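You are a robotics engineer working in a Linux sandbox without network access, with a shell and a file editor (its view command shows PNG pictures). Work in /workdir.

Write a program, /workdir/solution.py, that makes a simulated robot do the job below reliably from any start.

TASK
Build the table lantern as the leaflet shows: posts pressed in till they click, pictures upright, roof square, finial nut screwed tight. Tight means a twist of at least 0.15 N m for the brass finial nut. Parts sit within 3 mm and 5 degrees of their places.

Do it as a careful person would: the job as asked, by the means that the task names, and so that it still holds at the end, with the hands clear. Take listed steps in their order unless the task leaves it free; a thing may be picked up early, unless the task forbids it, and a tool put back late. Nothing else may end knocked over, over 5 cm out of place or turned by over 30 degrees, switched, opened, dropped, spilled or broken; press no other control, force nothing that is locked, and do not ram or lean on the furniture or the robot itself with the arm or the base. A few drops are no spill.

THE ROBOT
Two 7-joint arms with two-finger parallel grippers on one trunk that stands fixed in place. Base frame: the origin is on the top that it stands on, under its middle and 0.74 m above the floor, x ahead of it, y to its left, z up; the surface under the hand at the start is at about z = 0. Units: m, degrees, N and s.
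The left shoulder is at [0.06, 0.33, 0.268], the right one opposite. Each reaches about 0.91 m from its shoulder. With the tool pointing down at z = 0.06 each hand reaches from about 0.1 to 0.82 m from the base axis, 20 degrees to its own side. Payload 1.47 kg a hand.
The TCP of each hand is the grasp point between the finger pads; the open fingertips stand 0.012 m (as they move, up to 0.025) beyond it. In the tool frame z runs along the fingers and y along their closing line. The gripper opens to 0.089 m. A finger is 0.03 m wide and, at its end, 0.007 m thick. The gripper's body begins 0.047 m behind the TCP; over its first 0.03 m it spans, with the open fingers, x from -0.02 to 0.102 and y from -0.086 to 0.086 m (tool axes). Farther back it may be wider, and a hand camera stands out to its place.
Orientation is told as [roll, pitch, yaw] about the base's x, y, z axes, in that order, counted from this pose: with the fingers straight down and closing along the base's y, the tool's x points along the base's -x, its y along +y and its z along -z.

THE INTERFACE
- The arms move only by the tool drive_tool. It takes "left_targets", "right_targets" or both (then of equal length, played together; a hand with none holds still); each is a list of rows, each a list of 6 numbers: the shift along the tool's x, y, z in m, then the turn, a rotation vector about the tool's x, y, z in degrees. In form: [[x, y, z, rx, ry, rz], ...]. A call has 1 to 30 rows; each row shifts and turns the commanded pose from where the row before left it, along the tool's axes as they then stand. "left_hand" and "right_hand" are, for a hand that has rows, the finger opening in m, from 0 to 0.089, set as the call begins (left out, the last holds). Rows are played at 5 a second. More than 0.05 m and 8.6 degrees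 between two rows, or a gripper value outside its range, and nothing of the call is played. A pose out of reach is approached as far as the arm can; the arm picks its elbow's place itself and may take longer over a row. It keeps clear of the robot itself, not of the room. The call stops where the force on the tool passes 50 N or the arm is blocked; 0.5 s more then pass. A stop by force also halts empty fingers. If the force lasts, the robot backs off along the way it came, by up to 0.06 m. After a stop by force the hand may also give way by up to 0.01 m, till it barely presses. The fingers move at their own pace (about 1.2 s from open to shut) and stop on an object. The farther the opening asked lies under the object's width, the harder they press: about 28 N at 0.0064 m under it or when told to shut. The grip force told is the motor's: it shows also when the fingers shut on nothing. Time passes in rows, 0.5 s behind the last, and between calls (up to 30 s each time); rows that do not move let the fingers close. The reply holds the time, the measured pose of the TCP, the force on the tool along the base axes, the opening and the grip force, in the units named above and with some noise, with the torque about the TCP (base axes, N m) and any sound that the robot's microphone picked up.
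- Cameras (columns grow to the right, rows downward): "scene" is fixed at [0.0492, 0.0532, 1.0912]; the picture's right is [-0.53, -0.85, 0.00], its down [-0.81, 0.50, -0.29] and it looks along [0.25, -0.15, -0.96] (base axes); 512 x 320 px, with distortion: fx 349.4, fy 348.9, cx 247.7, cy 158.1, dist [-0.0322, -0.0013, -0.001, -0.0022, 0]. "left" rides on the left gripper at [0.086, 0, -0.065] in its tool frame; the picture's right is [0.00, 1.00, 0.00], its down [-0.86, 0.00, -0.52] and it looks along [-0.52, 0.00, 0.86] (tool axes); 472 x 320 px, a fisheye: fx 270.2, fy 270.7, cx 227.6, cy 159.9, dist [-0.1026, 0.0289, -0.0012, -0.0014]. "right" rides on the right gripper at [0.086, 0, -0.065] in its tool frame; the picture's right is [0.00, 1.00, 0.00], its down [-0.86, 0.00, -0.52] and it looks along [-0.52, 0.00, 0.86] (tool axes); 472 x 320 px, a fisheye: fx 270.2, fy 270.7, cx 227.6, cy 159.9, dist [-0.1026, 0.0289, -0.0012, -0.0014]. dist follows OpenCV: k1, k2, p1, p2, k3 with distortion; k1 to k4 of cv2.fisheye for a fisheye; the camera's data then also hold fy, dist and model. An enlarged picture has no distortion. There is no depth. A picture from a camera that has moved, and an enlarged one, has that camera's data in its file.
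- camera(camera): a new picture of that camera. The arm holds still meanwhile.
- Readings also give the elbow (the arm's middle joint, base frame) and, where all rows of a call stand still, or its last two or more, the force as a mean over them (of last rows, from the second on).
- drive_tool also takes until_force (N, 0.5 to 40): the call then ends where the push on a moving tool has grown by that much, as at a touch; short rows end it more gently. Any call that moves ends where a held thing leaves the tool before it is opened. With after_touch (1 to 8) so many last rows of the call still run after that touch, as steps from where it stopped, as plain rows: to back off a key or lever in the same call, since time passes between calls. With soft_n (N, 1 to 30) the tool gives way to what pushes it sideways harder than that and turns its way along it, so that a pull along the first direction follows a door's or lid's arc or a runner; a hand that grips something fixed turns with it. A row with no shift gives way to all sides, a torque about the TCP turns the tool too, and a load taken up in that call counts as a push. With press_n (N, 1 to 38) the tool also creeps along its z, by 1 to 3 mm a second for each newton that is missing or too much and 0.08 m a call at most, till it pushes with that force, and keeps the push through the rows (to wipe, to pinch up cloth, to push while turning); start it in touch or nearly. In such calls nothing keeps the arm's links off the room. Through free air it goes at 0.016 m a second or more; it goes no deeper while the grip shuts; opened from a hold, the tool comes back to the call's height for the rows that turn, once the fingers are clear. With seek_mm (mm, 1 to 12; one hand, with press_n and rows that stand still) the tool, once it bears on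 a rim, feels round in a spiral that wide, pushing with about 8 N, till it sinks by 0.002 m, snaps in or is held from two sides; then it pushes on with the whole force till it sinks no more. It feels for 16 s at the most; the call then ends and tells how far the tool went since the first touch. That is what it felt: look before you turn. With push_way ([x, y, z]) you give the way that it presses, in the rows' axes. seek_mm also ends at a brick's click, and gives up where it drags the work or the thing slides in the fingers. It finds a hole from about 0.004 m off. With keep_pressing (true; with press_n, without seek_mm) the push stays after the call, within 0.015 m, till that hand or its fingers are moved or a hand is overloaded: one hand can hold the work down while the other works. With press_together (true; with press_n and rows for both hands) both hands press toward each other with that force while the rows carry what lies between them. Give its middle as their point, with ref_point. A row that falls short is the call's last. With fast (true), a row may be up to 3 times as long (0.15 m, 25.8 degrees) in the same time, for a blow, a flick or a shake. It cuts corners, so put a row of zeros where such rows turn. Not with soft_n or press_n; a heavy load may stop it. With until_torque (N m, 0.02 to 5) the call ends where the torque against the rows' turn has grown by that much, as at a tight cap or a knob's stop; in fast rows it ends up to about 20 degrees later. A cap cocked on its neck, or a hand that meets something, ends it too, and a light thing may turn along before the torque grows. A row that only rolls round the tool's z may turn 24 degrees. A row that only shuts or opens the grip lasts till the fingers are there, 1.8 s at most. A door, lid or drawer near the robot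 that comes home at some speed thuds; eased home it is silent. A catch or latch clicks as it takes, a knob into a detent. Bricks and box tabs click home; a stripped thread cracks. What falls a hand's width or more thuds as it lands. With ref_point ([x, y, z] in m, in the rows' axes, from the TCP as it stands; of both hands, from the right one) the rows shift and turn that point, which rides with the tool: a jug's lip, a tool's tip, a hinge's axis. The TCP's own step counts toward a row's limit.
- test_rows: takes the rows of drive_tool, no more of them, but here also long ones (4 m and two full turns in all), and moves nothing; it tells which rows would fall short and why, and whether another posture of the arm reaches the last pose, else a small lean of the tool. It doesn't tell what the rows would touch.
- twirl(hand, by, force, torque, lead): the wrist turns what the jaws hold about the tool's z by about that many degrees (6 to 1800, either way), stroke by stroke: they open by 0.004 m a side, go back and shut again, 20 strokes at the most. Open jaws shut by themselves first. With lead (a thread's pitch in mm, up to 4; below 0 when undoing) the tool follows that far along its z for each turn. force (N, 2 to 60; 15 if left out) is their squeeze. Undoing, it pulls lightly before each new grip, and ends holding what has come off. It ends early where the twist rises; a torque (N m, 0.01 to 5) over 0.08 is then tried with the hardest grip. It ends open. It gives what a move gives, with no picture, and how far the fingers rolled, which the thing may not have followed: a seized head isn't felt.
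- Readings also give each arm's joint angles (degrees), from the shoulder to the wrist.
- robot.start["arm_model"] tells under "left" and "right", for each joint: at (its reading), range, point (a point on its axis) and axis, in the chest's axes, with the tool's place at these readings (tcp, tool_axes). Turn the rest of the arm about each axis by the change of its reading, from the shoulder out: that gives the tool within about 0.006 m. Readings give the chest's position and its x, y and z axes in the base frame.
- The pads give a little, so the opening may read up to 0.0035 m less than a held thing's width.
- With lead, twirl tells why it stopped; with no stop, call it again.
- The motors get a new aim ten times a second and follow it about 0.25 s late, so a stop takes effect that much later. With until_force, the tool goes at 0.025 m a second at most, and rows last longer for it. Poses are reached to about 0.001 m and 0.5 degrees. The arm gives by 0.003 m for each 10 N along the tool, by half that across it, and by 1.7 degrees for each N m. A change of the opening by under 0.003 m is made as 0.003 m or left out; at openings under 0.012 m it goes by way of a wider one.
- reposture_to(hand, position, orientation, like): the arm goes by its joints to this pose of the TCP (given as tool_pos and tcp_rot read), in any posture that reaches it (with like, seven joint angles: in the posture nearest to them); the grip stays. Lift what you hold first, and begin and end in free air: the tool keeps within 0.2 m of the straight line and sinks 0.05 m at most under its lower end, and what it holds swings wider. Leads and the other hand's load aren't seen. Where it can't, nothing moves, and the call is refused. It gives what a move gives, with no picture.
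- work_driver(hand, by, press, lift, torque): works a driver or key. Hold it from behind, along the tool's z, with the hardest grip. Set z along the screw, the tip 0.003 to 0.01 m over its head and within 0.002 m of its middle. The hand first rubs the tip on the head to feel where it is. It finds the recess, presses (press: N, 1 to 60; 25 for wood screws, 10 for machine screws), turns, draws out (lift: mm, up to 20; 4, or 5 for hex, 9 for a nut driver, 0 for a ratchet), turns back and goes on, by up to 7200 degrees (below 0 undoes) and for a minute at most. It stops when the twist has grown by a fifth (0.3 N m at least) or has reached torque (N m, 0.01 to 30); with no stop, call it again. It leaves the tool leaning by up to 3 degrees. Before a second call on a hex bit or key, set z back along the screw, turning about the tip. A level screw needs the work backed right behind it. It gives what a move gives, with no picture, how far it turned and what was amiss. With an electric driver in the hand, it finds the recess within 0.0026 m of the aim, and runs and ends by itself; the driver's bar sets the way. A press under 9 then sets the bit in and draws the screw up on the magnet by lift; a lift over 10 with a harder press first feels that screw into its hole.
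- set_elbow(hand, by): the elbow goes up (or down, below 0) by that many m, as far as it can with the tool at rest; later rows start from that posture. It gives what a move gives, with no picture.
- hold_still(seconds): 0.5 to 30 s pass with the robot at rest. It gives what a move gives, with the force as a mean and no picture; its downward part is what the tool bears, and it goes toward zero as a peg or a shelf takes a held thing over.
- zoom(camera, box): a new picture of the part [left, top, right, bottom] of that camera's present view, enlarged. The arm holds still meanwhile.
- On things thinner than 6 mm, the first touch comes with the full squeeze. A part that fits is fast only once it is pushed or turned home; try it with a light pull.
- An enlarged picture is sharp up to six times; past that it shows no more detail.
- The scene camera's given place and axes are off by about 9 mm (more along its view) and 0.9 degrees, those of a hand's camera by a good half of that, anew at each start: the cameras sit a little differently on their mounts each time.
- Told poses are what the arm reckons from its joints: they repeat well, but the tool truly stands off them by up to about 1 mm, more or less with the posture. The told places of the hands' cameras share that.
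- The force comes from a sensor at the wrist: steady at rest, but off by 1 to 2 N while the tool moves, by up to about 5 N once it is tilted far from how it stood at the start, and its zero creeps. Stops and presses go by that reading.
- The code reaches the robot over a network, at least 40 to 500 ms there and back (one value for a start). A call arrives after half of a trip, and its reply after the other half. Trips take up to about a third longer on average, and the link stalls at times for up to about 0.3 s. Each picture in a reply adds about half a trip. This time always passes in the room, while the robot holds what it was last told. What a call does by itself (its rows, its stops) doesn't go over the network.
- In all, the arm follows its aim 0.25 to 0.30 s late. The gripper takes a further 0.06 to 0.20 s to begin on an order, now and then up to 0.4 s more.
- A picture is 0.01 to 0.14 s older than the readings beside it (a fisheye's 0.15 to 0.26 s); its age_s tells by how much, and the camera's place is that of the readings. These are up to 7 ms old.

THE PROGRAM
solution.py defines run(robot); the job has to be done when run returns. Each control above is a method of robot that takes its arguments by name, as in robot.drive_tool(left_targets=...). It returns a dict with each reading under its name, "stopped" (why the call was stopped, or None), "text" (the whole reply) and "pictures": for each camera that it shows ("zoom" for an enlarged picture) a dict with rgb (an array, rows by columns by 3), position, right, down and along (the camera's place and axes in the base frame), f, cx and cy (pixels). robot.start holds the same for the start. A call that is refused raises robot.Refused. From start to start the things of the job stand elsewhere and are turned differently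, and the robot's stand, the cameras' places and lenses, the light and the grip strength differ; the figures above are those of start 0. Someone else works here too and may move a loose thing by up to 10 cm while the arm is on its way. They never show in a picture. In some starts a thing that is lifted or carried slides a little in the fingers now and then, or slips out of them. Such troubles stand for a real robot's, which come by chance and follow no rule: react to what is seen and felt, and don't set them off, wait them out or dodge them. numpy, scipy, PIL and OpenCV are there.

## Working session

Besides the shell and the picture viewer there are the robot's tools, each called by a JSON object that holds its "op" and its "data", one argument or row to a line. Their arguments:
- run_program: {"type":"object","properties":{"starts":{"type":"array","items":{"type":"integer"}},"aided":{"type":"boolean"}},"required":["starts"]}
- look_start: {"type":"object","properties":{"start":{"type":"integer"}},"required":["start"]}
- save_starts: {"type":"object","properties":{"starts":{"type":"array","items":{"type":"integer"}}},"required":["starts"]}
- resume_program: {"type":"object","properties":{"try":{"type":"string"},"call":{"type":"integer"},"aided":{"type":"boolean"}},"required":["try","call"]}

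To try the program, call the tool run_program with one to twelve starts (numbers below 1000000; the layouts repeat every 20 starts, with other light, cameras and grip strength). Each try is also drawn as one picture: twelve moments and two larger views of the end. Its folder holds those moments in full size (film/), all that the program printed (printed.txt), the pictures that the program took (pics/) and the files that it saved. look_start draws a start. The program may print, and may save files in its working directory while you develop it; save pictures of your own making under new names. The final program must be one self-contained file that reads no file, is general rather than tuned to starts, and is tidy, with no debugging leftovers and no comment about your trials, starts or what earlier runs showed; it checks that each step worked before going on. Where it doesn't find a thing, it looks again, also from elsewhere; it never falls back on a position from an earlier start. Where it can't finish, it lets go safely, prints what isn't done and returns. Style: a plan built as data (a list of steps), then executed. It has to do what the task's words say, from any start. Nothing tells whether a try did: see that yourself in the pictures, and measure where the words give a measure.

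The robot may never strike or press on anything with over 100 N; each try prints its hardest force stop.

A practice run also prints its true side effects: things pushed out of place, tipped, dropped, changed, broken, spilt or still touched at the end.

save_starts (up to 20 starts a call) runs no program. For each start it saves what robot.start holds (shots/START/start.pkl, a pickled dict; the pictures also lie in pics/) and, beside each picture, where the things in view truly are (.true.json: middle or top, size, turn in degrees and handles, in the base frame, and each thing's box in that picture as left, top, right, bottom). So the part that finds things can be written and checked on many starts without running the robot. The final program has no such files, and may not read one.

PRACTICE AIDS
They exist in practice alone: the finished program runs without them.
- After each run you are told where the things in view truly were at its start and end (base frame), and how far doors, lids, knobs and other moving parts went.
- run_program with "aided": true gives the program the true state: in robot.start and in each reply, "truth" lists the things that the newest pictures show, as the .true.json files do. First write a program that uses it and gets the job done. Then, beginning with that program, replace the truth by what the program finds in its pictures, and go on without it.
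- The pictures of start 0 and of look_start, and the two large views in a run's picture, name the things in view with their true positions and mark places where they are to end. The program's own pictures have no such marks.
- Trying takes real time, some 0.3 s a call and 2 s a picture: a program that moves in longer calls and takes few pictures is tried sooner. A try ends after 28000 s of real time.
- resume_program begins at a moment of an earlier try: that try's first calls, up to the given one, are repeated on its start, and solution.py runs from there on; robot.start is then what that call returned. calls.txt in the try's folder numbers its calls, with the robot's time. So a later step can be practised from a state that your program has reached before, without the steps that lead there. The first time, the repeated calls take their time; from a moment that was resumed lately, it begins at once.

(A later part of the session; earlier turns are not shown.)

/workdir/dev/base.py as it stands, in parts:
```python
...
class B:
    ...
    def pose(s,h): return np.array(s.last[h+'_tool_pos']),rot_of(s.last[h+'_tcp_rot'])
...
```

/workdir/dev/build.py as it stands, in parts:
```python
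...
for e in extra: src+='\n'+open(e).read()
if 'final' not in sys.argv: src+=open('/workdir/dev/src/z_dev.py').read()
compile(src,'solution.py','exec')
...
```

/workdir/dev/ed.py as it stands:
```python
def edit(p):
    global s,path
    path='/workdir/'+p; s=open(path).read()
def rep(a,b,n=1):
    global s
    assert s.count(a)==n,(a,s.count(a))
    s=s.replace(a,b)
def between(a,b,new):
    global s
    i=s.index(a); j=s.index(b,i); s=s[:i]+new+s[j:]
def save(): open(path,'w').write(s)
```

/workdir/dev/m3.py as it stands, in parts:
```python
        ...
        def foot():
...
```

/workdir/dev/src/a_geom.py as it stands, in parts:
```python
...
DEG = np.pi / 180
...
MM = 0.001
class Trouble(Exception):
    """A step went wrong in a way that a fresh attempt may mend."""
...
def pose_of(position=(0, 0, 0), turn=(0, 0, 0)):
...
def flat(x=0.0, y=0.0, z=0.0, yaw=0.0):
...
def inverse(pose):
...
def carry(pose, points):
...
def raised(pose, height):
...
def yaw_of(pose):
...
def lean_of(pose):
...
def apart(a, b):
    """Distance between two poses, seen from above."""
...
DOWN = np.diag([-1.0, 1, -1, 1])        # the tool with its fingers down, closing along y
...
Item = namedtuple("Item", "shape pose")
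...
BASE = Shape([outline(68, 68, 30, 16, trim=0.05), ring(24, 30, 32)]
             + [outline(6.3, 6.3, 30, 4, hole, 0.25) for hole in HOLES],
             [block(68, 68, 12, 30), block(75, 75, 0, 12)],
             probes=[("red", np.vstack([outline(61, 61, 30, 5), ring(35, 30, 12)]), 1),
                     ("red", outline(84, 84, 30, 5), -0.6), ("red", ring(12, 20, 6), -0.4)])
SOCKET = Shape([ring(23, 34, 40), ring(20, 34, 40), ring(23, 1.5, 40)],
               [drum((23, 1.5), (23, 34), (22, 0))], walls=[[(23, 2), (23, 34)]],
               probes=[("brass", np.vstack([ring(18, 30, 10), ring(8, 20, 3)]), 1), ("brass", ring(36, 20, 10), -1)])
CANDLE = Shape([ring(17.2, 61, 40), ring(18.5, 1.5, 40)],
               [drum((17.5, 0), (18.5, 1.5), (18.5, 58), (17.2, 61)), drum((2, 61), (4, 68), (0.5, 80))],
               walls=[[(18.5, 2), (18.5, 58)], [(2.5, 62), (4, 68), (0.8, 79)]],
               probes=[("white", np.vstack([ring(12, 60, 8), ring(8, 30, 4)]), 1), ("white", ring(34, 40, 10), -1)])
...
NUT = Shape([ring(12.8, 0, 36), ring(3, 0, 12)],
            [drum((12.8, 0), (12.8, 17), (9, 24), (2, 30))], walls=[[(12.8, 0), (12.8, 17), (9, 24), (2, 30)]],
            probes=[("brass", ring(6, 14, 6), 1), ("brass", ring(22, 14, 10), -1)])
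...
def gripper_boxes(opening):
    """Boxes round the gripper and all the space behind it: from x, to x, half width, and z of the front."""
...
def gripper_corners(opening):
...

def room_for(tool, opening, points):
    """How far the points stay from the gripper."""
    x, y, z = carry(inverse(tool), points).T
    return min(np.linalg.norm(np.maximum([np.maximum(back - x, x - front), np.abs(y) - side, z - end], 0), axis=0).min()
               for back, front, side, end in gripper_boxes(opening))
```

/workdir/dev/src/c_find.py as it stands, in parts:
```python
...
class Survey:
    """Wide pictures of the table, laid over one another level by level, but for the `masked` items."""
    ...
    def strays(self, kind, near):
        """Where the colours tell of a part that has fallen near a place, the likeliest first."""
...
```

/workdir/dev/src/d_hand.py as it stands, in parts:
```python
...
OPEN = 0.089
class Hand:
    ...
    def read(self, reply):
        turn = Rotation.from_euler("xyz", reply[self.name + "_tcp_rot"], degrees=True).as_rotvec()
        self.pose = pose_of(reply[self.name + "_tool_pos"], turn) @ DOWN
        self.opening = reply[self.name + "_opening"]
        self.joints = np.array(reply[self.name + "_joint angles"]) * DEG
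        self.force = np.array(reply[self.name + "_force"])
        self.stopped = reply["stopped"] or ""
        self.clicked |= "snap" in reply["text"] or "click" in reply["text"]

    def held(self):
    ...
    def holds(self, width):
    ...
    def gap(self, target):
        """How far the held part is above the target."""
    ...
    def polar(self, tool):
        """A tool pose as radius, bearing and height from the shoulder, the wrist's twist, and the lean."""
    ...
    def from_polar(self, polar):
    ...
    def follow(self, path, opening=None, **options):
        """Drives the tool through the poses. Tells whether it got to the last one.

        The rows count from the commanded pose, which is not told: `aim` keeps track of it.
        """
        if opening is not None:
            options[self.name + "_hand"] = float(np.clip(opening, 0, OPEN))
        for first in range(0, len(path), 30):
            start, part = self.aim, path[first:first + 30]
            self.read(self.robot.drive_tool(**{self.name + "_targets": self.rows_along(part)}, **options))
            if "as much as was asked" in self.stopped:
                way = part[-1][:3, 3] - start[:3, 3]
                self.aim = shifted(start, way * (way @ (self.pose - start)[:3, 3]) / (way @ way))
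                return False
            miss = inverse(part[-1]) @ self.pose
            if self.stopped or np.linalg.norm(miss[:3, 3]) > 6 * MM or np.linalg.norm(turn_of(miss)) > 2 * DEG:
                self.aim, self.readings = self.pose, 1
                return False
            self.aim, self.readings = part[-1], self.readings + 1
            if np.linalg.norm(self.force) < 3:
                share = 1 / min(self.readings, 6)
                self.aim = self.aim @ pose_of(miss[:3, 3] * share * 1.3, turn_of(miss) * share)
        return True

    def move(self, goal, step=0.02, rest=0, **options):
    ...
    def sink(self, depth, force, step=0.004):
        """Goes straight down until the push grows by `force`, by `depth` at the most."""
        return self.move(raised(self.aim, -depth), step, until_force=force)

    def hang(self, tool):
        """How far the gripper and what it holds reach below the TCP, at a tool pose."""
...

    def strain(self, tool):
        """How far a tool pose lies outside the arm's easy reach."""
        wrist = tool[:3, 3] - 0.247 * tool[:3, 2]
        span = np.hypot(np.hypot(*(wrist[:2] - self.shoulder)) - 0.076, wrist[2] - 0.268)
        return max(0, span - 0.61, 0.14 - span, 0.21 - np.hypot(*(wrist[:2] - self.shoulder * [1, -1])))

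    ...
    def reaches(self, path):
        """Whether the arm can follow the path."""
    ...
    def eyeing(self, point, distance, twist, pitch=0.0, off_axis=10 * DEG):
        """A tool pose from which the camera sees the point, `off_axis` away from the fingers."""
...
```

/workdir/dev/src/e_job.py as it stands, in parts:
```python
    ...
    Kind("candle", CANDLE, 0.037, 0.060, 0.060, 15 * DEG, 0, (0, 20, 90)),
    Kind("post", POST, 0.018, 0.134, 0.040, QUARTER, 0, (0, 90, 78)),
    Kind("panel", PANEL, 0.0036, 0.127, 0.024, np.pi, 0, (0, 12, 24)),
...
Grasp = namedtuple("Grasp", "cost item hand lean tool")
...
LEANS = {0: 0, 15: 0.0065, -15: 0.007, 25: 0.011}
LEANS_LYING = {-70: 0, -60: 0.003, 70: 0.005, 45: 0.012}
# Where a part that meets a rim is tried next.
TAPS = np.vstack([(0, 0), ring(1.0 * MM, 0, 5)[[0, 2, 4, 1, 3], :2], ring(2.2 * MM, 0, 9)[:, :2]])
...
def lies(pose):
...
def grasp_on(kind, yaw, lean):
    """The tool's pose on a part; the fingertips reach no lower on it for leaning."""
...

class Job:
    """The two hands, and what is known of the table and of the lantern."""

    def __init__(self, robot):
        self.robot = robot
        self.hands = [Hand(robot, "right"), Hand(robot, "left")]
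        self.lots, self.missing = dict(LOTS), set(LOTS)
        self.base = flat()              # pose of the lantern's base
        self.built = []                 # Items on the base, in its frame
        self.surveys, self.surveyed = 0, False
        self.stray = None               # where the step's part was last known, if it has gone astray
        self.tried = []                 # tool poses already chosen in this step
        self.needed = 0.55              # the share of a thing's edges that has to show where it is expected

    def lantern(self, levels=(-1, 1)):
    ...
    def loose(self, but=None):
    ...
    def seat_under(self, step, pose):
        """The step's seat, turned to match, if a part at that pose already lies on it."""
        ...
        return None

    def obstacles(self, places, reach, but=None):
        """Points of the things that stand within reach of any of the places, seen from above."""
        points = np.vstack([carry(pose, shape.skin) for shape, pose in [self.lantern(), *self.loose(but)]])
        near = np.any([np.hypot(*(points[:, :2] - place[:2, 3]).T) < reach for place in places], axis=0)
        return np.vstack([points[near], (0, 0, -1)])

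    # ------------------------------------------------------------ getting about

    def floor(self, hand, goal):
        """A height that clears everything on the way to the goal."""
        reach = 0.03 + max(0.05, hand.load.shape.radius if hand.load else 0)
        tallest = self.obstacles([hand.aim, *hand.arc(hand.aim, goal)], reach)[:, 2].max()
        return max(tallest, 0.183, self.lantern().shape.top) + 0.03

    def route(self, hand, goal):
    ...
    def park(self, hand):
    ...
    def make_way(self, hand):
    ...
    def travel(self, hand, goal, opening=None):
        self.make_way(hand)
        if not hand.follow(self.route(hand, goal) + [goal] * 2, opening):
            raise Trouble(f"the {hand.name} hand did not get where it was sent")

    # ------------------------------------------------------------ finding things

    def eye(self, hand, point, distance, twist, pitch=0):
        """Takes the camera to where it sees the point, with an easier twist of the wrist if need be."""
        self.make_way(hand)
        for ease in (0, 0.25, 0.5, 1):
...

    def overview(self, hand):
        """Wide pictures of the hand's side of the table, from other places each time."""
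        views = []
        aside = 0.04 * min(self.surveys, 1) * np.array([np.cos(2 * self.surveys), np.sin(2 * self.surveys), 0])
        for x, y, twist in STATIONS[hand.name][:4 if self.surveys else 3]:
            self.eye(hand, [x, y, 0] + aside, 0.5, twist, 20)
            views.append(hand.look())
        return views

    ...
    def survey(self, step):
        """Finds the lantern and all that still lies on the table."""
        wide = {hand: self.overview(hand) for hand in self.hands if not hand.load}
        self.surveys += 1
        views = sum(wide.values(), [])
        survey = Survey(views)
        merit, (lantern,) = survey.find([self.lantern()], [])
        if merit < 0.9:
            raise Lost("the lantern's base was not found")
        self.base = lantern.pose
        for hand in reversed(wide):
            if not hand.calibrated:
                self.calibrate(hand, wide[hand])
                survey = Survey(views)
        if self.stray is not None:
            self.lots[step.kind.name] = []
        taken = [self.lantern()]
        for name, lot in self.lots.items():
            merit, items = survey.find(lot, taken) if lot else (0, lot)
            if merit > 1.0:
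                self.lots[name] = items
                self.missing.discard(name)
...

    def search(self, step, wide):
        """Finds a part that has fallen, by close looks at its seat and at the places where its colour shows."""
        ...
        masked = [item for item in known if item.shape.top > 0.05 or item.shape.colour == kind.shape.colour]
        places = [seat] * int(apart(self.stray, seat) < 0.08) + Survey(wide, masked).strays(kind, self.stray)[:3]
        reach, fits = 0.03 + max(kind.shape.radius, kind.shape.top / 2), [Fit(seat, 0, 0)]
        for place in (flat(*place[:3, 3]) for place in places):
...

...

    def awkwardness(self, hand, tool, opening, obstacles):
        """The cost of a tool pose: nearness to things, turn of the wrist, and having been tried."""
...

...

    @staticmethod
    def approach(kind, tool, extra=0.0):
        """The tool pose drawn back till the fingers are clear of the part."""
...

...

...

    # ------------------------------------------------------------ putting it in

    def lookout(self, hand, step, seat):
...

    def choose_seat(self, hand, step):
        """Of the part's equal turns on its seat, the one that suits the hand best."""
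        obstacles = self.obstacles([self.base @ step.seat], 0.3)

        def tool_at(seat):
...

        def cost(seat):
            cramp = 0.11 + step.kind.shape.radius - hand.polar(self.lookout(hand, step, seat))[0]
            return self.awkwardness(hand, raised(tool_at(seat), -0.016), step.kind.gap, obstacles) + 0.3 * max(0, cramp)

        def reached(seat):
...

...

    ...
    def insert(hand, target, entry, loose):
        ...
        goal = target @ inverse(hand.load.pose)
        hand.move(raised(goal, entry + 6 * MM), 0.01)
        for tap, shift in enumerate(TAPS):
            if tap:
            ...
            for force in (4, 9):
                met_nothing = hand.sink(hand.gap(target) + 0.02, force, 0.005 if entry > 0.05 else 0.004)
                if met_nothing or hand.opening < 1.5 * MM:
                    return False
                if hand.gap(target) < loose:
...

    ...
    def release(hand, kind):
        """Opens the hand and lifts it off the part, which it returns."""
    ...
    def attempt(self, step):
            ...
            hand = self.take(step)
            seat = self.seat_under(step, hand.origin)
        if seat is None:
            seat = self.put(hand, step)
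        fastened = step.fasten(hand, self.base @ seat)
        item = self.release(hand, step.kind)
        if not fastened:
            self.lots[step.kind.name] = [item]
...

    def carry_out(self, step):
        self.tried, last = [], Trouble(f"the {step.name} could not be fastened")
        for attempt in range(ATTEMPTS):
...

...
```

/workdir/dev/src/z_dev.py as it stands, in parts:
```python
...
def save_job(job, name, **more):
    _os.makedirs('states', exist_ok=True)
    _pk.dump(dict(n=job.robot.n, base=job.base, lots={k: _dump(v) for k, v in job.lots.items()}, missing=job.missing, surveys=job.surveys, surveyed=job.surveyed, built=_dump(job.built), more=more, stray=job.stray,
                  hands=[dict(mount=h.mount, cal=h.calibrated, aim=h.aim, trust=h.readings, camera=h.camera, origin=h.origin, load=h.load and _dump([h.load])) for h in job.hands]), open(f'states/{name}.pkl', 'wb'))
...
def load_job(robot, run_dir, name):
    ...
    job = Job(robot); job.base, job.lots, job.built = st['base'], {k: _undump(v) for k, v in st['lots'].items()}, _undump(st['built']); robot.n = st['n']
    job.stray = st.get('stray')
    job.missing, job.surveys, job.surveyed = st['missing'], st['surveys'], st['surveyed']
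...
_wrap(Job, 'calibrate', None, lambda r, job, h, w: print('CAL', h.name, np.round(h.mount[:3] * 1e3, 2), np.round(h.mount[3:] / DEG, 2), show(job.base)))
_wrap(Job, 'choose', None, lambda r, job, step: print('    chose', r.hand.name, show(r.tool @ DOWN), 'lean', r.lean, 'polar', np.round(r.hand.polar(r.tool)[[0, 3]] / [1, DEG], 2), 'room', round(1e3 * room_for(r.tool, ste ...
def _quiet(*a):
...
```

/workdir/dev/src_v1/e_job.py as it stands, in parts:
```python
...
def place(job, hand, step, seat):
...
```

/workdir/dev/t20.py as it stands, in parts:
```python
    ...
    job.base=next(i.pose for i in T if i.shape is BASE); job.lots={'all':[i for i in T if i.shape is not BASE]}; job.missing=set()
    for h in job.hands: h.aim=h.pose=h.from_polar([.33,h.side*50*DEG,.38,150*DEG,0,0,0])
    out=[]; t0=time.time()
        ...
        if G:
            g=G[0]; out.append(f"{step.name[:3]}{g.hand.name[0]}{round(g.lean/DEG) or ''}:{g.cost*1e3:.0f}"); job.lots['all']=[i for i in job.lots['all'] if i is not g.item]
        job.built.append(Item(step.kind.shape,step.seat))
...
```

View /workdir/v/a.png

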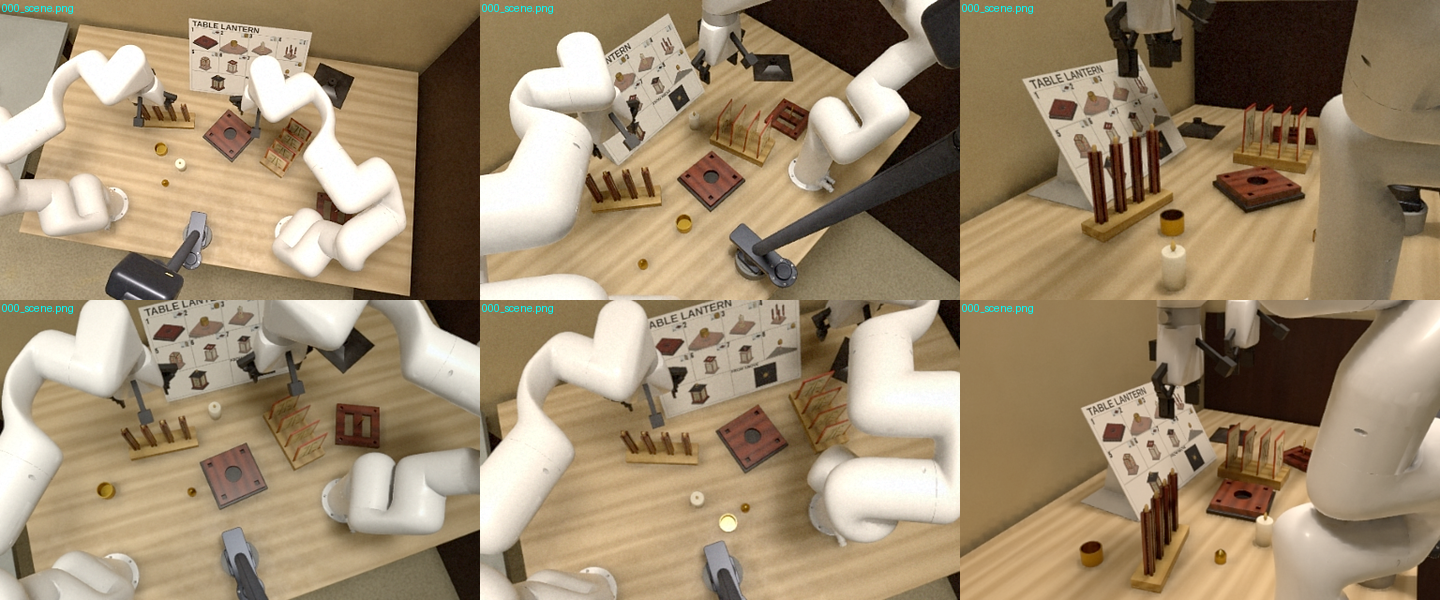

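```bash
cd /workdir && cp -r dev/src dev/src_v6 && grep -h "until_force" runs/02[02]_*/dev.txt | sed 's/.*\] //; s/stops so far[^/]*\///; s/row [0-9]*//g; s/left\|right//g; s/[0-9.]\+/N/g' | cut -c1-150 | sort | uniq -c | sort -rn | head -12
python3 - <<'E'
exec(open('/workdir/dev/ed.py').read())
edit('dev/src/d_hand.py')
rep('''        self.stopped = reply["stopped"] or ""
''','''        self.stopped = reply["stopped"] or ""
        self.touched = "as much as was asked" in self.stopped
''')
rep('''            if "as much as was asked" in self.stopped:
''','''            if self.touched:
''')
rep('''        return self.move(raised(self.aim, -depth), step, until_force=force)
''','''        self.move(raised(self.aim, -depth), step, until_force=force)
''')
rep('''    def strain(self, tool):''','''    def room(self, tool, opening, points):
        """How far the points stay from the gripper and from the wrist's housing, at a tool pose."""
        x, y, z = carry(inverse(tool), points).T
        gaps = [np.linalg.norm(np.maximum([np.maximum(back - x, x - front), np.abs(y) - side, z - end], 0), axis=0).min()
                for back, front, side, end in gripper_boxes(opening)]
        wrist = carry(tool, (0, 0, -0.247))
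        outward = np.cross(tool[:3, 2], np.cross([*(wrist[:2] - self.shoulder), 0], tool[:3, 2]))
        housing = wrist - 0.076 * outward / np.linalg.norm(outward)
        return max(0, min(*gaps, np.linalg.norm(points - housing, axis=1).min() - 0.065))

    def strain(self, tool):''')
save()
edit('dev/src/a_geom.py')
s=s[:s.index('def room_for(')].rstrip('\n')+'\n\n\n'
save()
edit('dev/src/e_job.py')
rep('QUARTER, 0, (0, 90, 78))','QUARTER, 0, (0, 7))')
rep('''LEANS_LYING = {-70: 0, -60: 0.003, 70: 0.005, 45: 0.012}
''','''# How a round part that lies is taken: how far from its foot, and with what lean in degrees.
LYING = {SOCKET: (0.017, 0), CANDLE: (0.022, 20), NUT: (0.015, 10)}
''')
rep('''class Job:''','''def grasp_across(kind, pose):
    """The tool's pose across a round part that lies: its top toward the camera, the fingertips near the ground."""
    waist, lean = LYING[kind.shape]
    tool = flat(*carry(pose, (0, 0, waist)), np.arctan2(-pose[1, 2], -pose[0, 2])) @ pose_of(turn=(0, -lean * DEG, 0)) @ DOWN
    ground = carry(pose, kind.shape.points)[:, 2].min()
    spare = carry(tool, gripper_corners(kind.width)[:4])[:, 2].min() - 2.5 * MM - (ground if ground > 8 * MM else 0)
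    return tool @ flat(z=spare / np.cos(lean * DEG))


class Job:''')
rep('''        self.surveys, self.surveyed = 0, False
''','''        self.surveys, self.surveyed = 0, False
        self.far, self.right = 0.7, -0.7    # x and y up to which the table is known to be free of walls
''')
between('    def obstacles(','    # ------------------------------------------------------------ getting about','''    def obstacles(self, places, reach, but=None, above=-1):
        """Points of the things that stand within reach of any of the places, seen from above."""
        points = np.vstack([carry(pose, shape.skin) for shape, pose in [self.lantern(), *self.loose(but)]])
        near = np.any([np.hypot(*(points[:, :2] - place[:2, 3]).T) < reach for place in places], axis=0)
        return np.vstack([points[near & (points[:, 2] > above)], (0, 0, -1)])

    def clear_of_walls(self, tool, opening=OPEN):
        x, y, _ = carry(tool, gripper_corners(opening)).T
        return x.max() < self.far + 0.02 and y.min() > self.right - 0.02

''')
between('''        self.make_way(hand)
        for ease in''','    def overview','''        self.make_way(hand)
        twists = [twist + ease * (120 - twist) for ease in (0, 0.25, 0.5, 1)] + [70, 35]
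        goals = [hand.eyeing(point, distance, twist * DEG, pitch * DEG) for twist in twists]
        for goal in filter(self.clear_of_walls, goals):
            if hand.reaches(self.route(hand, goal)):
                hand.follow(self.route(hand, goal) + [goal] * 2, OPEN)
                return

''')
rep('''        if self.stray is not None:
            self.search(step, views)
''','''        x, y, _ = np.vstack([carry(pose, shape.points) for shape, pose in taken]).T
        self.far, self.right = max(self.far, x.max()), min(self.right, y.min())
        if self.stray is not None:
            self.search(step, views)
''')
rep('''        places = [seat] * int(apart(self.stray, seat) < 0.08) + Survey(wide, masked).strays(kind, self.stray)[:3]
''','''        places = [place for place in Survey(wide, masked).strays(kind, self.stray)
                  if self.clear_of_walls(flat(*place[:2, 3]) @ DOWN, kind.gap)
                  and any(hand.polar(place)[0] < 0.66 for hand in self.hands)]
        places = [seat] * int(apart(self.stray, seat) < 0.08) + places[:3]
''')
between('    def awkwardness(','    @staticmethod\n    def approach','''    def awkwardness(self, hand, tool, room):
        """The cost of a tool pose: nearness to things, turn of the wrist, and having been tried."""
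        twist = hand.polar(tool)[3]
        if not 25 * DEG < twist < 335 * DEG:
            return np.inf
        repeats = sum(apart(tool, old) < 0.02 and abs(yaw_of(inverse(old) @ tool)) < 40 * DEG for old in self.tried)
        return ((abs(twist - hand.polar(hand.aim)[3]) + abs(twist - 150 * DEG)) * MM + 0.006 * repeats
                + max(0, 0.012 - room) * (1 if room else 3) + hand.strain(tool))

    def tool_poses(self, step, item):
        """Poses of the tool on the item that would do for the step, each with its lean."""
        kind = step.kind
        if lies(item.pose):
            return [(grasp_across(kind, item.pose), 0)] if kind.shape in LYING else []
        leans = LEANS if self.seat_under(step, item.pose) is None else [0]
        grasps = [(grasp_on(kind, yaw, lean * DEG), lean) for lean in leans for yaw in np.arange(0, 359 * DEG, kind.period)]
        return [(item.pose @ grasp, lean) for grasp, lean in grasps
                if carry(step.seat @ grasp, gripper_corners(kind.width))[:, 2].min() >= BASE.top]

    def grasps(self, step, item):
        """The ways to take the item for the step that leave room for the hand."""
        kind, seat = step.kind, self.base @ step.seat
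        obstacles = self.obstacles([item.pose], 0.3, item)
        height = max(0.213, self.lantern().shape.top + 0.03) + kind.grip
        for tool, lean in self.tool_poses(step, item):
            if (carry(tool, gripper_corners(kind.width))[:, 2].min() < 0 or lean_of(tool @ DOWN) > 45 * DEG
                    or not self.clear_of_walls(tool, kind.gap)):
                continue
            stops = [raised(tool, height - tool[2, 3]), flat(*seat[:2, 3], height) @ DOWN, raised(seat, kind.grip) @ DOWN]
            for hand in self.hands:
                room = hand.room(tool, kind.gap, obstacles)
                cost = (self.awkwardness(hand, tool, room) + max(map(hand.strain, stops))
                        + 0.05 * max(np.hypot(*(stop[:2, 3] - hand.shoulder)) for stop in stops)
                        + 0.01 * apart(hand.pose, seat) + LEANS[lean] * (2 if kind.shape is NUT else 1))
                if room > 1 * MM and np.isfinite(cost):
                    yield Grasp(cost, item, hand, lean, tool)

''')
rep('''    # ------------------------------------------------------------ putting it in
''','''    def stand_up(self, hand, kind):
        """Sets a part that was taken lying down on a free spot, so nearly upright that it settles on its foot."""
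        hand.move(raised(hand.aim, 0.03), 0.008)
        tools = [hand.from_polar([radius, hand.side * bearing * DEG, 0.03, np.pi, 0, 55 * DEG, 0])
                 for radius in (0.47, 0.53) for bearing in range(10, -61, -10)]
        obstacles = self.obstacles(tools, 0.35)
        rooms = [min(0.07, hand.room(tool, OPEN, obstacles)) for tool in tools]
        if max(rooms) < 0.025:
            raise Trouble(f"there is no room to stand the {kind.name} up")
        tool = tools[np.argmax(rooms)]
        self.park(hand)
        self.travel(hand, raised(tool, hand.hang(tool) - 0.01))
        hand.sink(0.03, 4)
        if not hand.holds(kind.width):
            raise Trouble(f"the {kind.name} slipped out of the fingers")
        self.stray = flat(*self.release(hand, kind).pose[:2, 3])
        self.lots[kind.name] = [Item(kind.shape, self.stray)]

    # ------------------------------------------------------------ putting it in
''')
rep('''        obstacles = self.obstacles([self.base @ step.seat], 0.3)
''','''        obstacles = self.obstacles([self.base @ step.seat], 0.3, above=0.05)
''')
rep('''            return self.awkwardness(hand, raised(tool_at(seat), -0.016), step.kind.gap, obstacles) + 0.3 * max(0, cramp)
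''','''            room = hand.room(raised(tool_at(seat), -0.016), step.kind.gap, obstacles)
            return self.awkwardness(hand, tool_at(seat), room) + 0.3 * max(0, cramp)
''')
rep('''        hand.move(raised(goal, entry + 6 * MM), 0.01)
''','''        if not hand.move(raised(goal, entry + 6 * MM), 0.01):
            return False
''')
rep('''                met_nothing = hand.sink(hand.gap(target) + 0.02, force, 0.005 if entry > 0.05 else 0.004)
                if met_nothing or hand.opening < 1.5 * MM:
''','''                hand.sink(hand.gap(target) + 0.02, force, 0.005 if entry > 0.05 else 0.004)
                if not hand.touched or hand.opening < 1.5 * MM:
''')
rep('''            seat = self.seat_under(step, hand.origin)
        if seat is None:
''','''            seat = self.seat_under(step, hand.origin)
        if lies(hand.origin):
            self.stand_up(hand, step.kind)
            return False
        if seat is None:
''')
rep('''Trouble(f"the {step.name} could not be fastened")''','''Trouble(f"the {step.name} could not be fitted")''')
save()
edit('dev/src/z_dev.py')
rep("room_for(r.tool,","r.hand.room(r.tool,")
rep("stray=job.stray,","stray=job.stray, walls=(job.far, job.right),")
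rep("job.stray = st.get('stray')","job.stray = st.get('stray'); job.far, job.right = st.get('walls', (.75, -.7))")
save()
E
sed -i 's/round(g.lean\/DEG)/g.lean/; s/    for h in job.hands: h.aim/    P=np.vstack([carry(p,s_.points) for s_,p in T]); job.far=max(.7,P[:,0].max()); job.right=min(-.7,P[:,1].min())\n    for h in job.hands: h.aim/; s/:{g.cost\*1e3:.0f}/:{g.cost*1e3:.0f}\/{min(99,1e3*g.hand.room(g.tool,step.kind.gap,job.obstacles([g.tool],.3,g.item))):.0f}/' dev/t20.py
python3 dev/build.py && python3 dev/t20.py
```

```text
    294 stopped in  ( hand): FORCE
    199 
     47 heard: snap / stopped in  ( hand): FORCE
built 1566 lines
0 socr:32/13 canl:34/17 posr:33/13 posl:30/13 posl:31/13 posl:37/99 panr:27/11 panr:25/11 panr:23/43 panr:23/60 topr:28/90 roor:28/99 finl15:46/90 3
1 socr15:32/24 canr:33/43 posr:29/13 posr:31/13 posr:34/13 posl:36/96 panr:25/11 panr:28/11 panr:31/11 panr:29/59 topr:25/85 roor:32/99 finr:25/91 3
2 socl15:37/99 canr:26/12 posl:35/14 posl:30/13 posl:27/13 posl:33/99 panr:29/11 panr:29/11 panr:25/11 panr:24/45 topr:25/92 roor:32/71 finl:31/99 3
3 socl:30/17 canl:27/87 posl:32/13 posl:30/13 posl:29/14 posl:29/58 panr:27/11 panr:30/11 panr:28/11 panr:23/44 topr:25/99 roor:34/91 finl:28/55 4
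4 socl:32/16 canr:30/85 posl:29/14 posr:33/13 posr:34/13 posl:31/99 panr:21/11 panr:19/40 panr:23/11 panr:25/78 topr:20/66 roor:34/40 finr:30/26 4
5 socr:32/20 canl:31/67 posr:29/13 posr:30/14 posl:30/13 posl:28/72 panr:23/11 panr:25/11 panr:28/11 panr:29/78 topr15:27/88 roor:28/99 finl:31/79 3
6 socl:31/12 canl:28/26 posl:28/13 posl:33/13 posl:31/58 posl:26/96 panr:23/11 panr:28/8 panr:30/40 panr:31/60 topr:23/92 roor:31/94 finl:28/54 4
7 socl25:39/34 canl:31/17 posl:24/13 posl:28/57 posl:33/13 posl:29/96 panr:24/11 panr:21/11 panr:22/81 panr15:31/48 topr:22/88 roor:26/99 finr:30/48 4
8 socr:19/15 canr:22/44 posr:25/13 posr:28/13 posr:30/13 posr:32/96 panr:25/11 panr:24/11 panr:20/11 panr:21/25 topr15:29/99 roor:28/99 finr:19/12 4
9 socl:34/10 canr:25/15 posr:30/13 posl:32/13 posl:29/13 posl:35/96 panr:23/11 panr:24/11 panr:22/10 panr:24/99 topr:19/99 roor:33/99 finr:26/24 4
10 socr:26/23 canr15:37/19 posr:28/13 posr:31/13 posl:29/13 posr:31/65 panr:26/11 panr:28/43 panr:25/8 panr:24/56 topr:21/99 roor:29/99 finr:32/6 4
11 socl:32/22 canr:29/45 posr:34/13 posl:34/14 posl:29/13 posl:32/96 panr:29/11 panr:31/11 panr:28/11 panr:25/69 topr15:35/99 roor:37/99 finr:33/99 3
12 socr:20/87 canr:31/46 posr:29/13 posr:29/13 posr:30/13 posr:33/93 panr:20/11 panr:20/11 panr:22/11 panr:24/30 topr:17/99 roor:27/99 finr:29/6 4
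13 socl:27/26 canr:28/19 posr:29/13 posr:31/13 posl:27/13 posl:26/96 panr:22/11 panr:26/11 panr:27/11 panr:22/45 topr:22/84 roor:31/99 finr15:40/29 4
14 socr:32/12 canl:32/38 posr:32/13 posr:35/12 posl:34/13 posl:29/99 panr:31/11 panr:35/11 panr:35/11 panr:30/36 topr15:39/99 roor:33/99 finl:32/99 3
15 socr:26/36 canr:25/26 posr:30/13 posr:32/13 posl:31/13 posl:27/96 panr:21/11 panr:25/11 panr:28/11 panr:23/59 topr:21/81 roor:30/99 finl15:43/63 3
16 socr:30/32 canl:35/63 posl:31/13 posr:33/13 posr:41/13 posl:34/96 panr:23/10 panr:25/11 panr:27/43 panr:28/50 topr:22/99 roor:30/81 finr:32/36 4
17 socr:31/13 canr:26/99 posr:28/13 posr:29/13 posr:32/14 posr:33/94 panr:19/11 panr:22/11 panr:23/11 panr:24/77 topr15:21/99 roor:28/99 finr:23/21 5
18 socl:33/39 canr:23/58 posl:30/13 posr:33/13 posl:38/13 posl:33/96 panr:22/11 panr:24/40 panr:27/11 panr:27/10 topr:22/99 roor:31/99 finr:29/41 4
19 socr:23/80 canr:32/34 posr:33/13 posl:31/13 posl:35/13 posl:53/68 panr:29/11 panr:25/11 panr:23/33 panr:38/90 topr:24/99 roor:29/66 finr:30/20 4
```

{"op": "run_program", "data": {
  "starts": [40,43,49,52,53,55,56,58],
  "aided": true
}}

```text
start 40: the program ran to its end; ended at 1120 s after 575 calls; force stops 0; side effects: none; picture: runs/024_start40/film.png
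truly, at the start (base frame, m): lantern base middle [0.31, -0.115, 0.015], turned -53.0 degrees; painted panel middle [0.257, -0.303, 0.076], turned -92.0 degrees; painted panel middle [0.301, -0.304, 0.076], turned -92.0 degrees; painted panel middle [0.349, -0.306, 0.076], turned -92.0 degrees; painted panel middle [0.397, -0.307, 0.076], turned -92.0 degrees; brass candle socket middle [0.498, -0.036, 0.017], turned 4.0 degrees; battery candle middle [0.488, 0.114, 0.04], turned -23.0 degrees; lantern top frame middle [0.193, -0.49, 0.036], turned -171.0 degrees; lantern roof middle [0.457, -0.538, 0.022], turned -109.0 degrees; lantern post middle [0.37, 0.244, 0.092], turned -79.0 degrees; lantern post middle [0.379, 0.195, 0.092], turned -79.0 degrees; lantern post middle [0.389, 0.146, 0.092], turned -79.0 degrees; lantern post middle [0.399, 0.097, 0.092], turned -79.0 degrees; brass finial nut middle [0.212, 0.21, 0.015], turned -138.0 degrees; post holder middle [0.384, 0.171, 0.011], turned -79.0 degrees; panel holder middle [0.327, -0.305, 0.015], turned -92.0 degrees
truly, at the end (base frame, m): lantern base middle [0.31, -0.115, 0.015], turned -53.0 degrees; painted panel middle [0.35, -0.084, 0.1], turned -53.0 degrees; painted panel middle [0.28, -0.075, 0.1], turned -142.0 degrees; painted panel middle [0.271, -0.145, 0.1], turned -53.0 degrees; painted panel middle [0.342, -0.155, 0.1], turned -143.0 degrees; lantern top frame middle [0.311, -0.115, 0.206], turned -143.0 degrees; lantern roof middle [0.312, -0.116, 0.208], turned 37.0 degrees; lantern post middle [0.381, -0.124, 0.1], turned -52.0 degrees; lantern post middle [0.32, -0.045, 0.1], turned 37.0 degrees; lantern post middle [0.301, -0.185, 0.1], turned -143.0 degrees; lantern post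 middle [0.24, -0.106, 0.1], turned -52.0 degrees; brass finial nut middle [0.311, -0.115, 0.251], turned -180.0 degrees
top frame: the right hand did not get where it was sent
top frame: the right hand did not get where it was sent
roof: the right hand did not get where it was sent
finial nut: no nut is within reach
finial nut: no nut is within reach
finial nut: no nut is within reach
finial nut: no nut is within reach
finial nut: no nut is within reach
finial nut: no nut is within reach
Stopped, as no nut is within reach. Not done: finial nut.
cpu 253

start 43: the program ran to its end; ended at 653 s after 296 calls; force stops 0; side effects: none; picture: runs/024_start43/film.png
truly, at the start (base frame, m): lantern base middle [0.284, -0.016, 0.015], turned -130.0 degrees; painted panel middle [0.231, -0.211, 0.076], turned -90.0 degrees; painted panel middle [0.275, -0.211, 0.076], turned -90.0 degrees; painted panel middle [0.323, -0.211, 0.076], turned -90.0 degrees; painted panel middle [0.371, -0.211, 0.076], turned -90.0 degrees; brass candle socket middle [0.38, 0.204, 0.017], turned 70.0 degrees; battery candle middle [0.304, 0.338, 0.04], turned -99.0 degrees; lantern top frame middle [0.297, -0.44, 0.036], turned 104.0 degrees; lantern roof middle [0.603, -0.381, 0.022], turned 5.0 degrees; lantern post middle [0.496, 0.263, 0.092], turned -100.0 degrees; lantern post middle [0.487, 0.214, 0.092], turned -100.0 degrees; lantern post middle [0.479, 0.165, 0.092], turned -100.0 degrees; lantern post middle [0.47, 0.116, 0.092], turned -100.0 degrees; brass finial nut middle [0.123, 0.125, 0.015], turned 123.0 degrees; leaflet middle [0.654, 0.0, 0.133], turned -90.0 degrees; panel holder middle [0.301, -0.211, 0.015], turned -90.0 degrees
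truly, at the end (base frame, m): lantern base middle [0.284, -0.016, 0.015], turned -130.0 degrees; painted panel middle [0.252, -0.055, 0.1], turned -40.0 degrees; painted panel middle [0.246, 0.015, 0.1], turned -130.0 degrees; painted panel middle [0.322, -0.048, 0.1], turned -130.0 degrees; painted panel middle [0.316, 0.023, 0.1], turned -40.0 degrees; brass candle socket middle [0.284, -0.017, 0.031], turned 46.0 degrees; battery candle middle [0.283, -0.018, 0.059], turned -153.0 degrees; lantern top frame middle [0.284, -0.016, 0.206], turned 141.0 degrees; lantern roof middle [0.284, -0.017, 0.208], turned 51.0 degrees; lantern post middle [0.214, -0.023, 0.1], turned -129.0 degrees; lantern post middle [0.278, 0.054, 0.1], turned -129.0 degrees; lantern post middle [0.354, -0.01, 0.1], turned -40.0 degrees; lantern post middle [0.29, -0.087, 0.1], turned -130.0 degrees; brass finial nut middle [0.284, -0.016, 0.245], turned 122.0 degrees
The lantern is built.
cpu 48

start 49: the program ran to its end; ended at 927 s after 355 calls; force stops 0; side effects: none; picture: runs/024_start49/film.png
truly, at the start (base frame, m): lantern base middle [0.256, -0.13, 0.015], turned -101.0 degrees; painted panel middle [0.288, -0.31, 0.076], turned -92.0 degrees; painted panel middle [0.332, -0.311, 0.076], turned -92.0 degrees; painted panel middle [0.38, -0.312, 0.076], turned -92.0 degrees; painted panel middle [0.428, -0.313, 0.076], turned -92.0 degrees; brass candle socket middle [0.395, 0.247, 0.017], turned 85.0 degrees; battery candle middle [0.412, -0.123, 0.04], turned 119.0 degrees; lantern top frame middle [0.229, -0.49, 0.036], turned 94.0 degrees; lantern roof middle [0.56, -0.549, 0.022], turned 162.0 degrees; lantern post middle [0.428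, 0.159, 0.092], turned -86.0 degrees; lantern post middle [0.432, 0.109, 0.092], turned -86.0 degrees; lantern post middle [0.435, 0.059, 0.092], turned -86.0 degrees; lantern post middle [0.438, 0.009, 0.092], turned -86.0 degrees; brass finial nut middle [0.244, 0.052, 0.015], turned 124.0 degrees; post holder middle [0.433, 0.084, 0.011], turned -86.0 degrees; panel holder middle [0.358, -0.311, 0.015], turned -92.0 degrees
truly, at the end (base frame, m): lantern base middle [0.257, -0.129, 0.015], turned -101.0 degrees; painted panel middle [0.208, -0.119, 0.1], turned -101.0 degrees; painted panel middle [0.247, -0.178, 0.1], turned -11.0 degrees; painted panel middle [0.306, -0.139, 0.1], turned 79.0 degrees; painted panel middle [0.266, -0.08, 0.1], turned -11.0 degrees; lantern top frame middle [0.257, -0.129, 0.206], turned 169.0 degrees; lantern roof middle [0.257, -0.128, 0.208], turned -101.0 degrees; lantern post middle [0.315, -0.09, 0.1], turned -12.0 degrees; lantern post middle [0.296, -0.188, 0.1], turned -101.0 degrees; lantern post middle [0.198, -0.169, 0.1], turned -11.0 degrees; lantern post middle [0.217, -0.071, 0.1], turned -101.0 degrees; brass finial nut middle [0.257, -0.129, 0.245], turned 93.0 degrees
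roof: the right hand did not get where it was sent
The lantern is built.
cpu 68

start 52: the program ran to its end; ended at 823 s after 371 calls; force stops 0; side effects: none; picture: runs/024_start52/film.png
truly, at the start (base frame, m): lantern base middle [0.273, -0.189, 0.015], turned 68.0 degrees; painted panel middle [0.252, -0.411, 0.076], turned -75.0 degrees; painted panel middle [0.295, -0.4, 0.076], turned -75.0 degrees; painted panel middle [0.341, -0.387, 0.076], turned -75.0 degrees; painted panel middle [0.387, -0.375, 0.076], turned -75.0 degrees; brass candle socket middle [0.102, -0.014, 0.017], turned -153.0 degrees; battery candle middle [0.318, 0.146, 0.04], turned 57.0 degrees; lantern top frame middle [0.111, -0.564, 0.036], turned -58.0 degrees; lantern roof middle [0.389, -0.627, 0.022], turned -142.0 degrees; lantern post middle [0.448, 0.081, 0.092], turned -90.0 degrees; lantern post middle [0.449, 0.031, 0.092], turned -90.0 degrees; lantern post middle [0.449, -0.019, 0.092], turned -90.0 degrees; lantern post middle [0.449, -0.069, 0.092], turned -90.0 degrees; brass finial nut middle [0.264, -0.036, 0.015], turned 27.0 degrees; panel holder middle [0.32, -0.393, 0.015], turned -75.0 degrees; leaflet middle [0.617, -0.205, 0.133], turned -88.0 degrees
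truly, at the end (base frame, m): lantern base middle [0.273, -0.189, 0.015], turned 68.0 degrees; painted panel middle [0.227, -0.17, 0.1], turned -112.0 degrees; painted panel middle [0.254, -0.235, 0.1], turned -22.0 degrees; painted panel middle [0.292, -0.142, 0.1], turned -22.0 degrees; lantern top frame middle [0.273, -0.189, 0.206], turned -21.0 degrees; lantern roof middle [0.273, -0.188, 0.208], turned 65.0 degrees; lantern post middle [0.338, -0.161, 0.1], turned -112.0 degrees; lantern post middle [0.208, -0.217, 0.1], turned -22.0 degrees; lantern post middle [0.245, -0.124, 0.1], turned -112.0 degrees; brass finial nut middle [0.273, -0.189, 0.245], turned 25.0 degrees; red tape gun middle [0.284, 0.784, 0.029], turned 10.0 degrees; panel holder middle [0.32, -0.393, 0.015], turned -75.0 degrees
panel 1: the right hand did not get where it was sent
roof: the right hand did not get where it was sent
finial nut: the lantern is not where it was
The lantern is built.
cpu 87

start 53: the program ran to its end; ended at 772 s after 430 calls; force stops 0; side effects: none; picture: runs/024_start53/film.png
truly, at the start (base frame, m): lantern base middle [0.226, -0.057, 0.015], turned -175.0 degrees; painted panel middle [0.217, -0.273, 0.076], turned -81.0 degrees; painted panel middle [0.26, -0.266, 0.076], turned -81.0 degrees; painted panel middle [0.308, -0.259, 0.076], turned -81.0 degrees; painted panel middle [0.355, -0.252, 0.076], turned -81.0 degrees; brass candle socket middle [0.296, 0.298, 0.017], turned 127.0 degrees; battery candle middle [0.424, -0.066, 0.04], turned -119.0 degrees; lantern top frame middle [0.254, -0.456, 0.036], turned -114.0 degrees; lantern roof middle [0.528, -0.526, 0.022], turned 114.0 degrees; lantern post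 middle [0.39, 0.182, 0.092], turned -96.0 degrees; lantern post middle [0.385, 0.133, 0.092], turned -96.0 degrees; lantern post middle [0.38, 0.083, 0.092], turned -96.0 degrees; lantern post middle [0.375, 0.033, 0.092], turned -96.0 degrees; brass finial nut middle [0.217, 0.069, 0.015], turned -38.0 degrees; post holder middle [0.383, 0.108, 0.011], turned -96.0 degrees; leaflet middle [0.593, -0.154, 0.133], turned -93.0 degrees
truly, at the end (base frame, m): lantern base middle [0.226, -0.056, 0.015], turned -174.0 degrees; painted panel middle [0.221, -0.006, 0.1], turned 6.0 degrees; painted panel middle [0.177, -0.061, 0.1], turned -84.0 degrees; painted panel middle [0.231, -0.106, 0.1], turned 6.0 degrees; painted panel middle [0.275, -0.051, 0.1], turned -84.0 degrees; lantern top frame middle [0.227, -0.056, 0.206], turned 6.0 degrees; lantern roof middle [0.227, -0.057, 0.208], turned -174.0 degrees; lantern post middle [0.181, -0.111, 0.1], turned -84.0 degrees; lantern post middle [0.271, -0.002, 0.1], turned -174.0 degrees; lantern post middle [0.171, -0.012, 0.1], turned -174.0 degrees; lantern post middle [0.281, -0.101, 0.1], turned -84.0 degrees; brass finial nut middle [0.227, -0.056, 0.251], turned -47.0 degrees; red tape gun middle [0.234, 0.834, 0.029], turned 10.0 degrees
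finial nut: no nut is within reach
finial nut: no nut is within reach
finial nut: no nut is within reach
finial nut: no nut is within reach
finial nut: no nut is within reach
finial nut: no nut is within reach
Stopped, as no nut is within reach. Not done: finial nut.
cpu 99

start 55: the program ran to its end; ended at 896 s after 467 calls; force stops 0; side effects: none; picture: runs/024_start55/film.png
truly, at the start (base frame, m): lantern base middle [0.256, -0.096, 0.015], turned 179.0 degrees; painted panel middle [0.216, -0.285, 0.076], turned -74.0 degrees; painted panel middle [0.258, -0.274, 0.076], turned -74.0 degrees; painted panel middle [0.304, -0.261, 0.076], turned -74.0 degrees; painted panel middle [0.35, -0.248, 0.076], turned -74.0 degrees; brass candle socket middle [0.206, 0.062, 0.017], turned -147.0 degrees; battery candle middle [0.447, -0.207, 0.04], turned 0.0 degrees; lantern top frame middle [0.236, -0.46, 0.036], turned -83.0 degrees; lantern roof middle [0.447, -0.622, 0.022], turned 135.0 degrees; lantern post middle [0.431, 0.186, 0.092], turned -128.0 degrees; lantern post middle [0.4, 0.147, 0.092], turned -128.0 degrees; lantern post middle [0.37, 0.107, 0.092], turned -128.0 degrees; lantern post middle [0.339, 0.068, 0.092], turned -128.0 degrees; brass finial nut middle [0.202, 0.214, 0.015], turned -105.0 degrees; panel holder middle [0.283, -0.267, 0.015], turned -74.0 degrees; post holder middle [0.385, 0.127, 0.011], turned -128.0 degrees
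truly, at the end (base frame, m): lantern base middle [0.256, -0.096, 0.015], turned 179.0 degrees; painted panel middle [0.258, -0.046, 0.1], turned -1.0 degrees; painted panel middle [0.256, -0.146, 0.1], turned -1.0 degrees; painted panel middle [0.307, -0.097, 0.1], turned -91.0 degrees; lantern top frame middle [0.257, -0.096, 0.206], turned -1.0 degrees; lantern roof middle [0.256, -0.096, 0.208], turned -91.0 degrees; lantern post middle [0.207, -0.045, 0.1], turned 179.0 degrees; lantern post middle [0.205, -0.145, 0.1], turned 179.0 degrees; lantern post middle [0.305, -0.147, 0.1], turned -91.0 degrees; lantern post middle [0.307, -0.047, 0.1], turned -91.0 degrees; brass finial nut middle [0.257, -0.096, 0.251], turned -137.0 degrees
panel 4: the panel is not where it was
finial nut: no nut is within reach
finial nut: no nut is within reach
finial nut: no nut is within reach
finial nut: no nut is within reach
finial nut: no nut is within reach
finial nut: no nut is within reach
Stopped, as no nut is within reach. Not done: finial nut.
cpu 115

start 56: the program ran to its end; ended at 798 s after 339 calls; force stops 0; side effects: none; picture: runs/024_start56/film.png
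truly, at the start (base frame, m): lantern base middle [0.333, -0.142, 0.015], turned 87.0 degrees; painted panel middle [0.335, -0.291, 0.076], turned -91.0 degrees; painted panel middle [0.379, -0.293, 0.076], turned -91.0 degrees; painted panel middle [0.427, -0.294, 0.076], turned -91.0 degrees; painted panel middle [0.475, -0.295, 0.076], turned -91.0 degrees; brass candle socket middle [0.473, -0.048, 0.017], turned 127.0 degrees; battery candle middle [0.522, 0.209, 0.04], turned 125.0 degrees; lantern top frame middle [0.268, -0.511, 0.036], turned 154.0 degrees; lantern roof middle [0.535, -0.475, 0.022], turned -104.0 degrees; lantern post middle [0.334, 0.236, 0.092], turned -65.0 degrees; lantern post middle [0.355, 0.191, 0.092], turned -65.0 degrees; lantern post middle [0.375, 0.145, 0.092], turned -65.0 degrees; lantern post middle [0.396, 0.1, 0.092], turned -65.0 degrees; brass finial nut middle [0.487, 0.028, 0.015], turned -24.0 degrees; panel holder middle [0.405, -0.293, 0.015], turned -91.0 degrees; leaflet middle [0.646, -0.135, 0.133], turned -91.0 degrees
truly, at the end (base frame, m): lantern base middle [0.332, -0.143, 0.015], turned 87.0 degrees; painted panel middle [0.335, -0.092, 0.1], turned -3.0 degrees; painted panel middle [0.283, -0.14, 0.1], turned 87.0 degrees; painted panel middle [0.33, -0.192, 0.1], turned 177.0 degrees; painted panel middle [0.382, -0.145, 0.1], turned -93.0 degrees; brass candle socket middle [0.332, -0.144, 0.031], turned 123.0 degrees; battery candle middle [0.332, -0.145, 0.059], turned 31.0 degrees; lantern top frame middle [0.332, -0.143, 0.206], turned -92.0 degrees; lantern roof middle [0.332, -0.143, 0.208], turned -2.0 degrees; lantern post middle [0.285, -0.09, 0.1], turned 87.0 degrees; lantern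 post middle [0.385, -0.095, 0.1], turned -3.0 degrees; lantern post middle [0.379, -0.195, 0.1], turned -93.0 degrees; lantern post middle [0.279, -0.19, 0.1], turned -93.0 degrees; brass finial nut middle [0.332, -0.143, 0.245], turned -48.0 degrees
socket: the fingers did not close on the socket
The lantern is built.
cpu 73

start 58: the program ran to its end; ended at 835 s after 336 calls; force stops 0; side effects: none; picture: runs/024_start58/film.png
truly, at the start (base frame, m): lantern base middle [0.321, -0.126, 0.015], turned 98.0 degrees; painted panel middle [0.28, -0.29, 0.076], turned -90.0 degrees; painted panel middle [0.324, -0.29, 0.076], turned -90.0 degrees; painted panel middle [0.372, -0.29, 0.076], turned -90.0 degrees; painted panel middle [0.42, -0.29, 0.076], turned -90.0 degrees; brass candle socket middle [0.516, 0.229, 0.017], turned 120.0 degrees; battery candle middle [0.221, 0.005, 0.04], turned 142.0 degrees; lantern top frame middle [0.248, -0.471, 0.036], turned 65.0 degrees; lantern roof middle [0.526, -0.555, 0.022], turned -82.0 degrees; lantern post middle [0.374, 0.226, 0.092], turned -77.0 degrees; lantern post middle [0.385, 0.177, 0.092], turned -77.0 degrees; lantern post middle [0.396, 0.129, 0.092], turned -77.0 degrees; lantern post middle [0.407, 0.08, 0.092], turned -77.0 degrees; brass finial nut middle [0.28, 0.105, 0.015], turned -81.0 degrees; post holder middle [0.39, 0.153, 0.011], turned -77.0 degrees; leaflet middle [0.598, -0.145, 0.133], turned -92.0 degrees
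truly, at the end (base frame, m): lantern base middle [0.322, -0.126, 0.015], turned 98.0 degrees; painted panel middle [0.371, -0.118, 0.1], turned -82.0 degrees; painted panel middle [0.329, -0.175, 0.1], turned -172.0 degrees; painted panel middle [0.273, -0.132, 0.1], turned -82.0 degrees; painted panel middle [0.314, -0.076, 0.1], turned 8.0 degrees; lantern top frame middle [0.321, -0.126, 0.206], turned -171.0 degrees; lantern roof middle [0.322, -0.126, 0.208], turned 9.0 degrees; lantern post middle [0.378, -0.168, 0.1], turned -82.0 degrees; lantern post middle [0.279, -0.182, 0.1], turned -82.0 degrees; lantern post middle [0.265, -0.083, 0.1], turned -82.0 degrees; lantern post middle [0.364, -0.069, 0.1], turned -82.0 degrees; brass finial nut middle [0.321, -0.126, 0.245], turned -176.0 degrees
finial nut: the nut is not where it was
The lantern is built.
cpu 59
```

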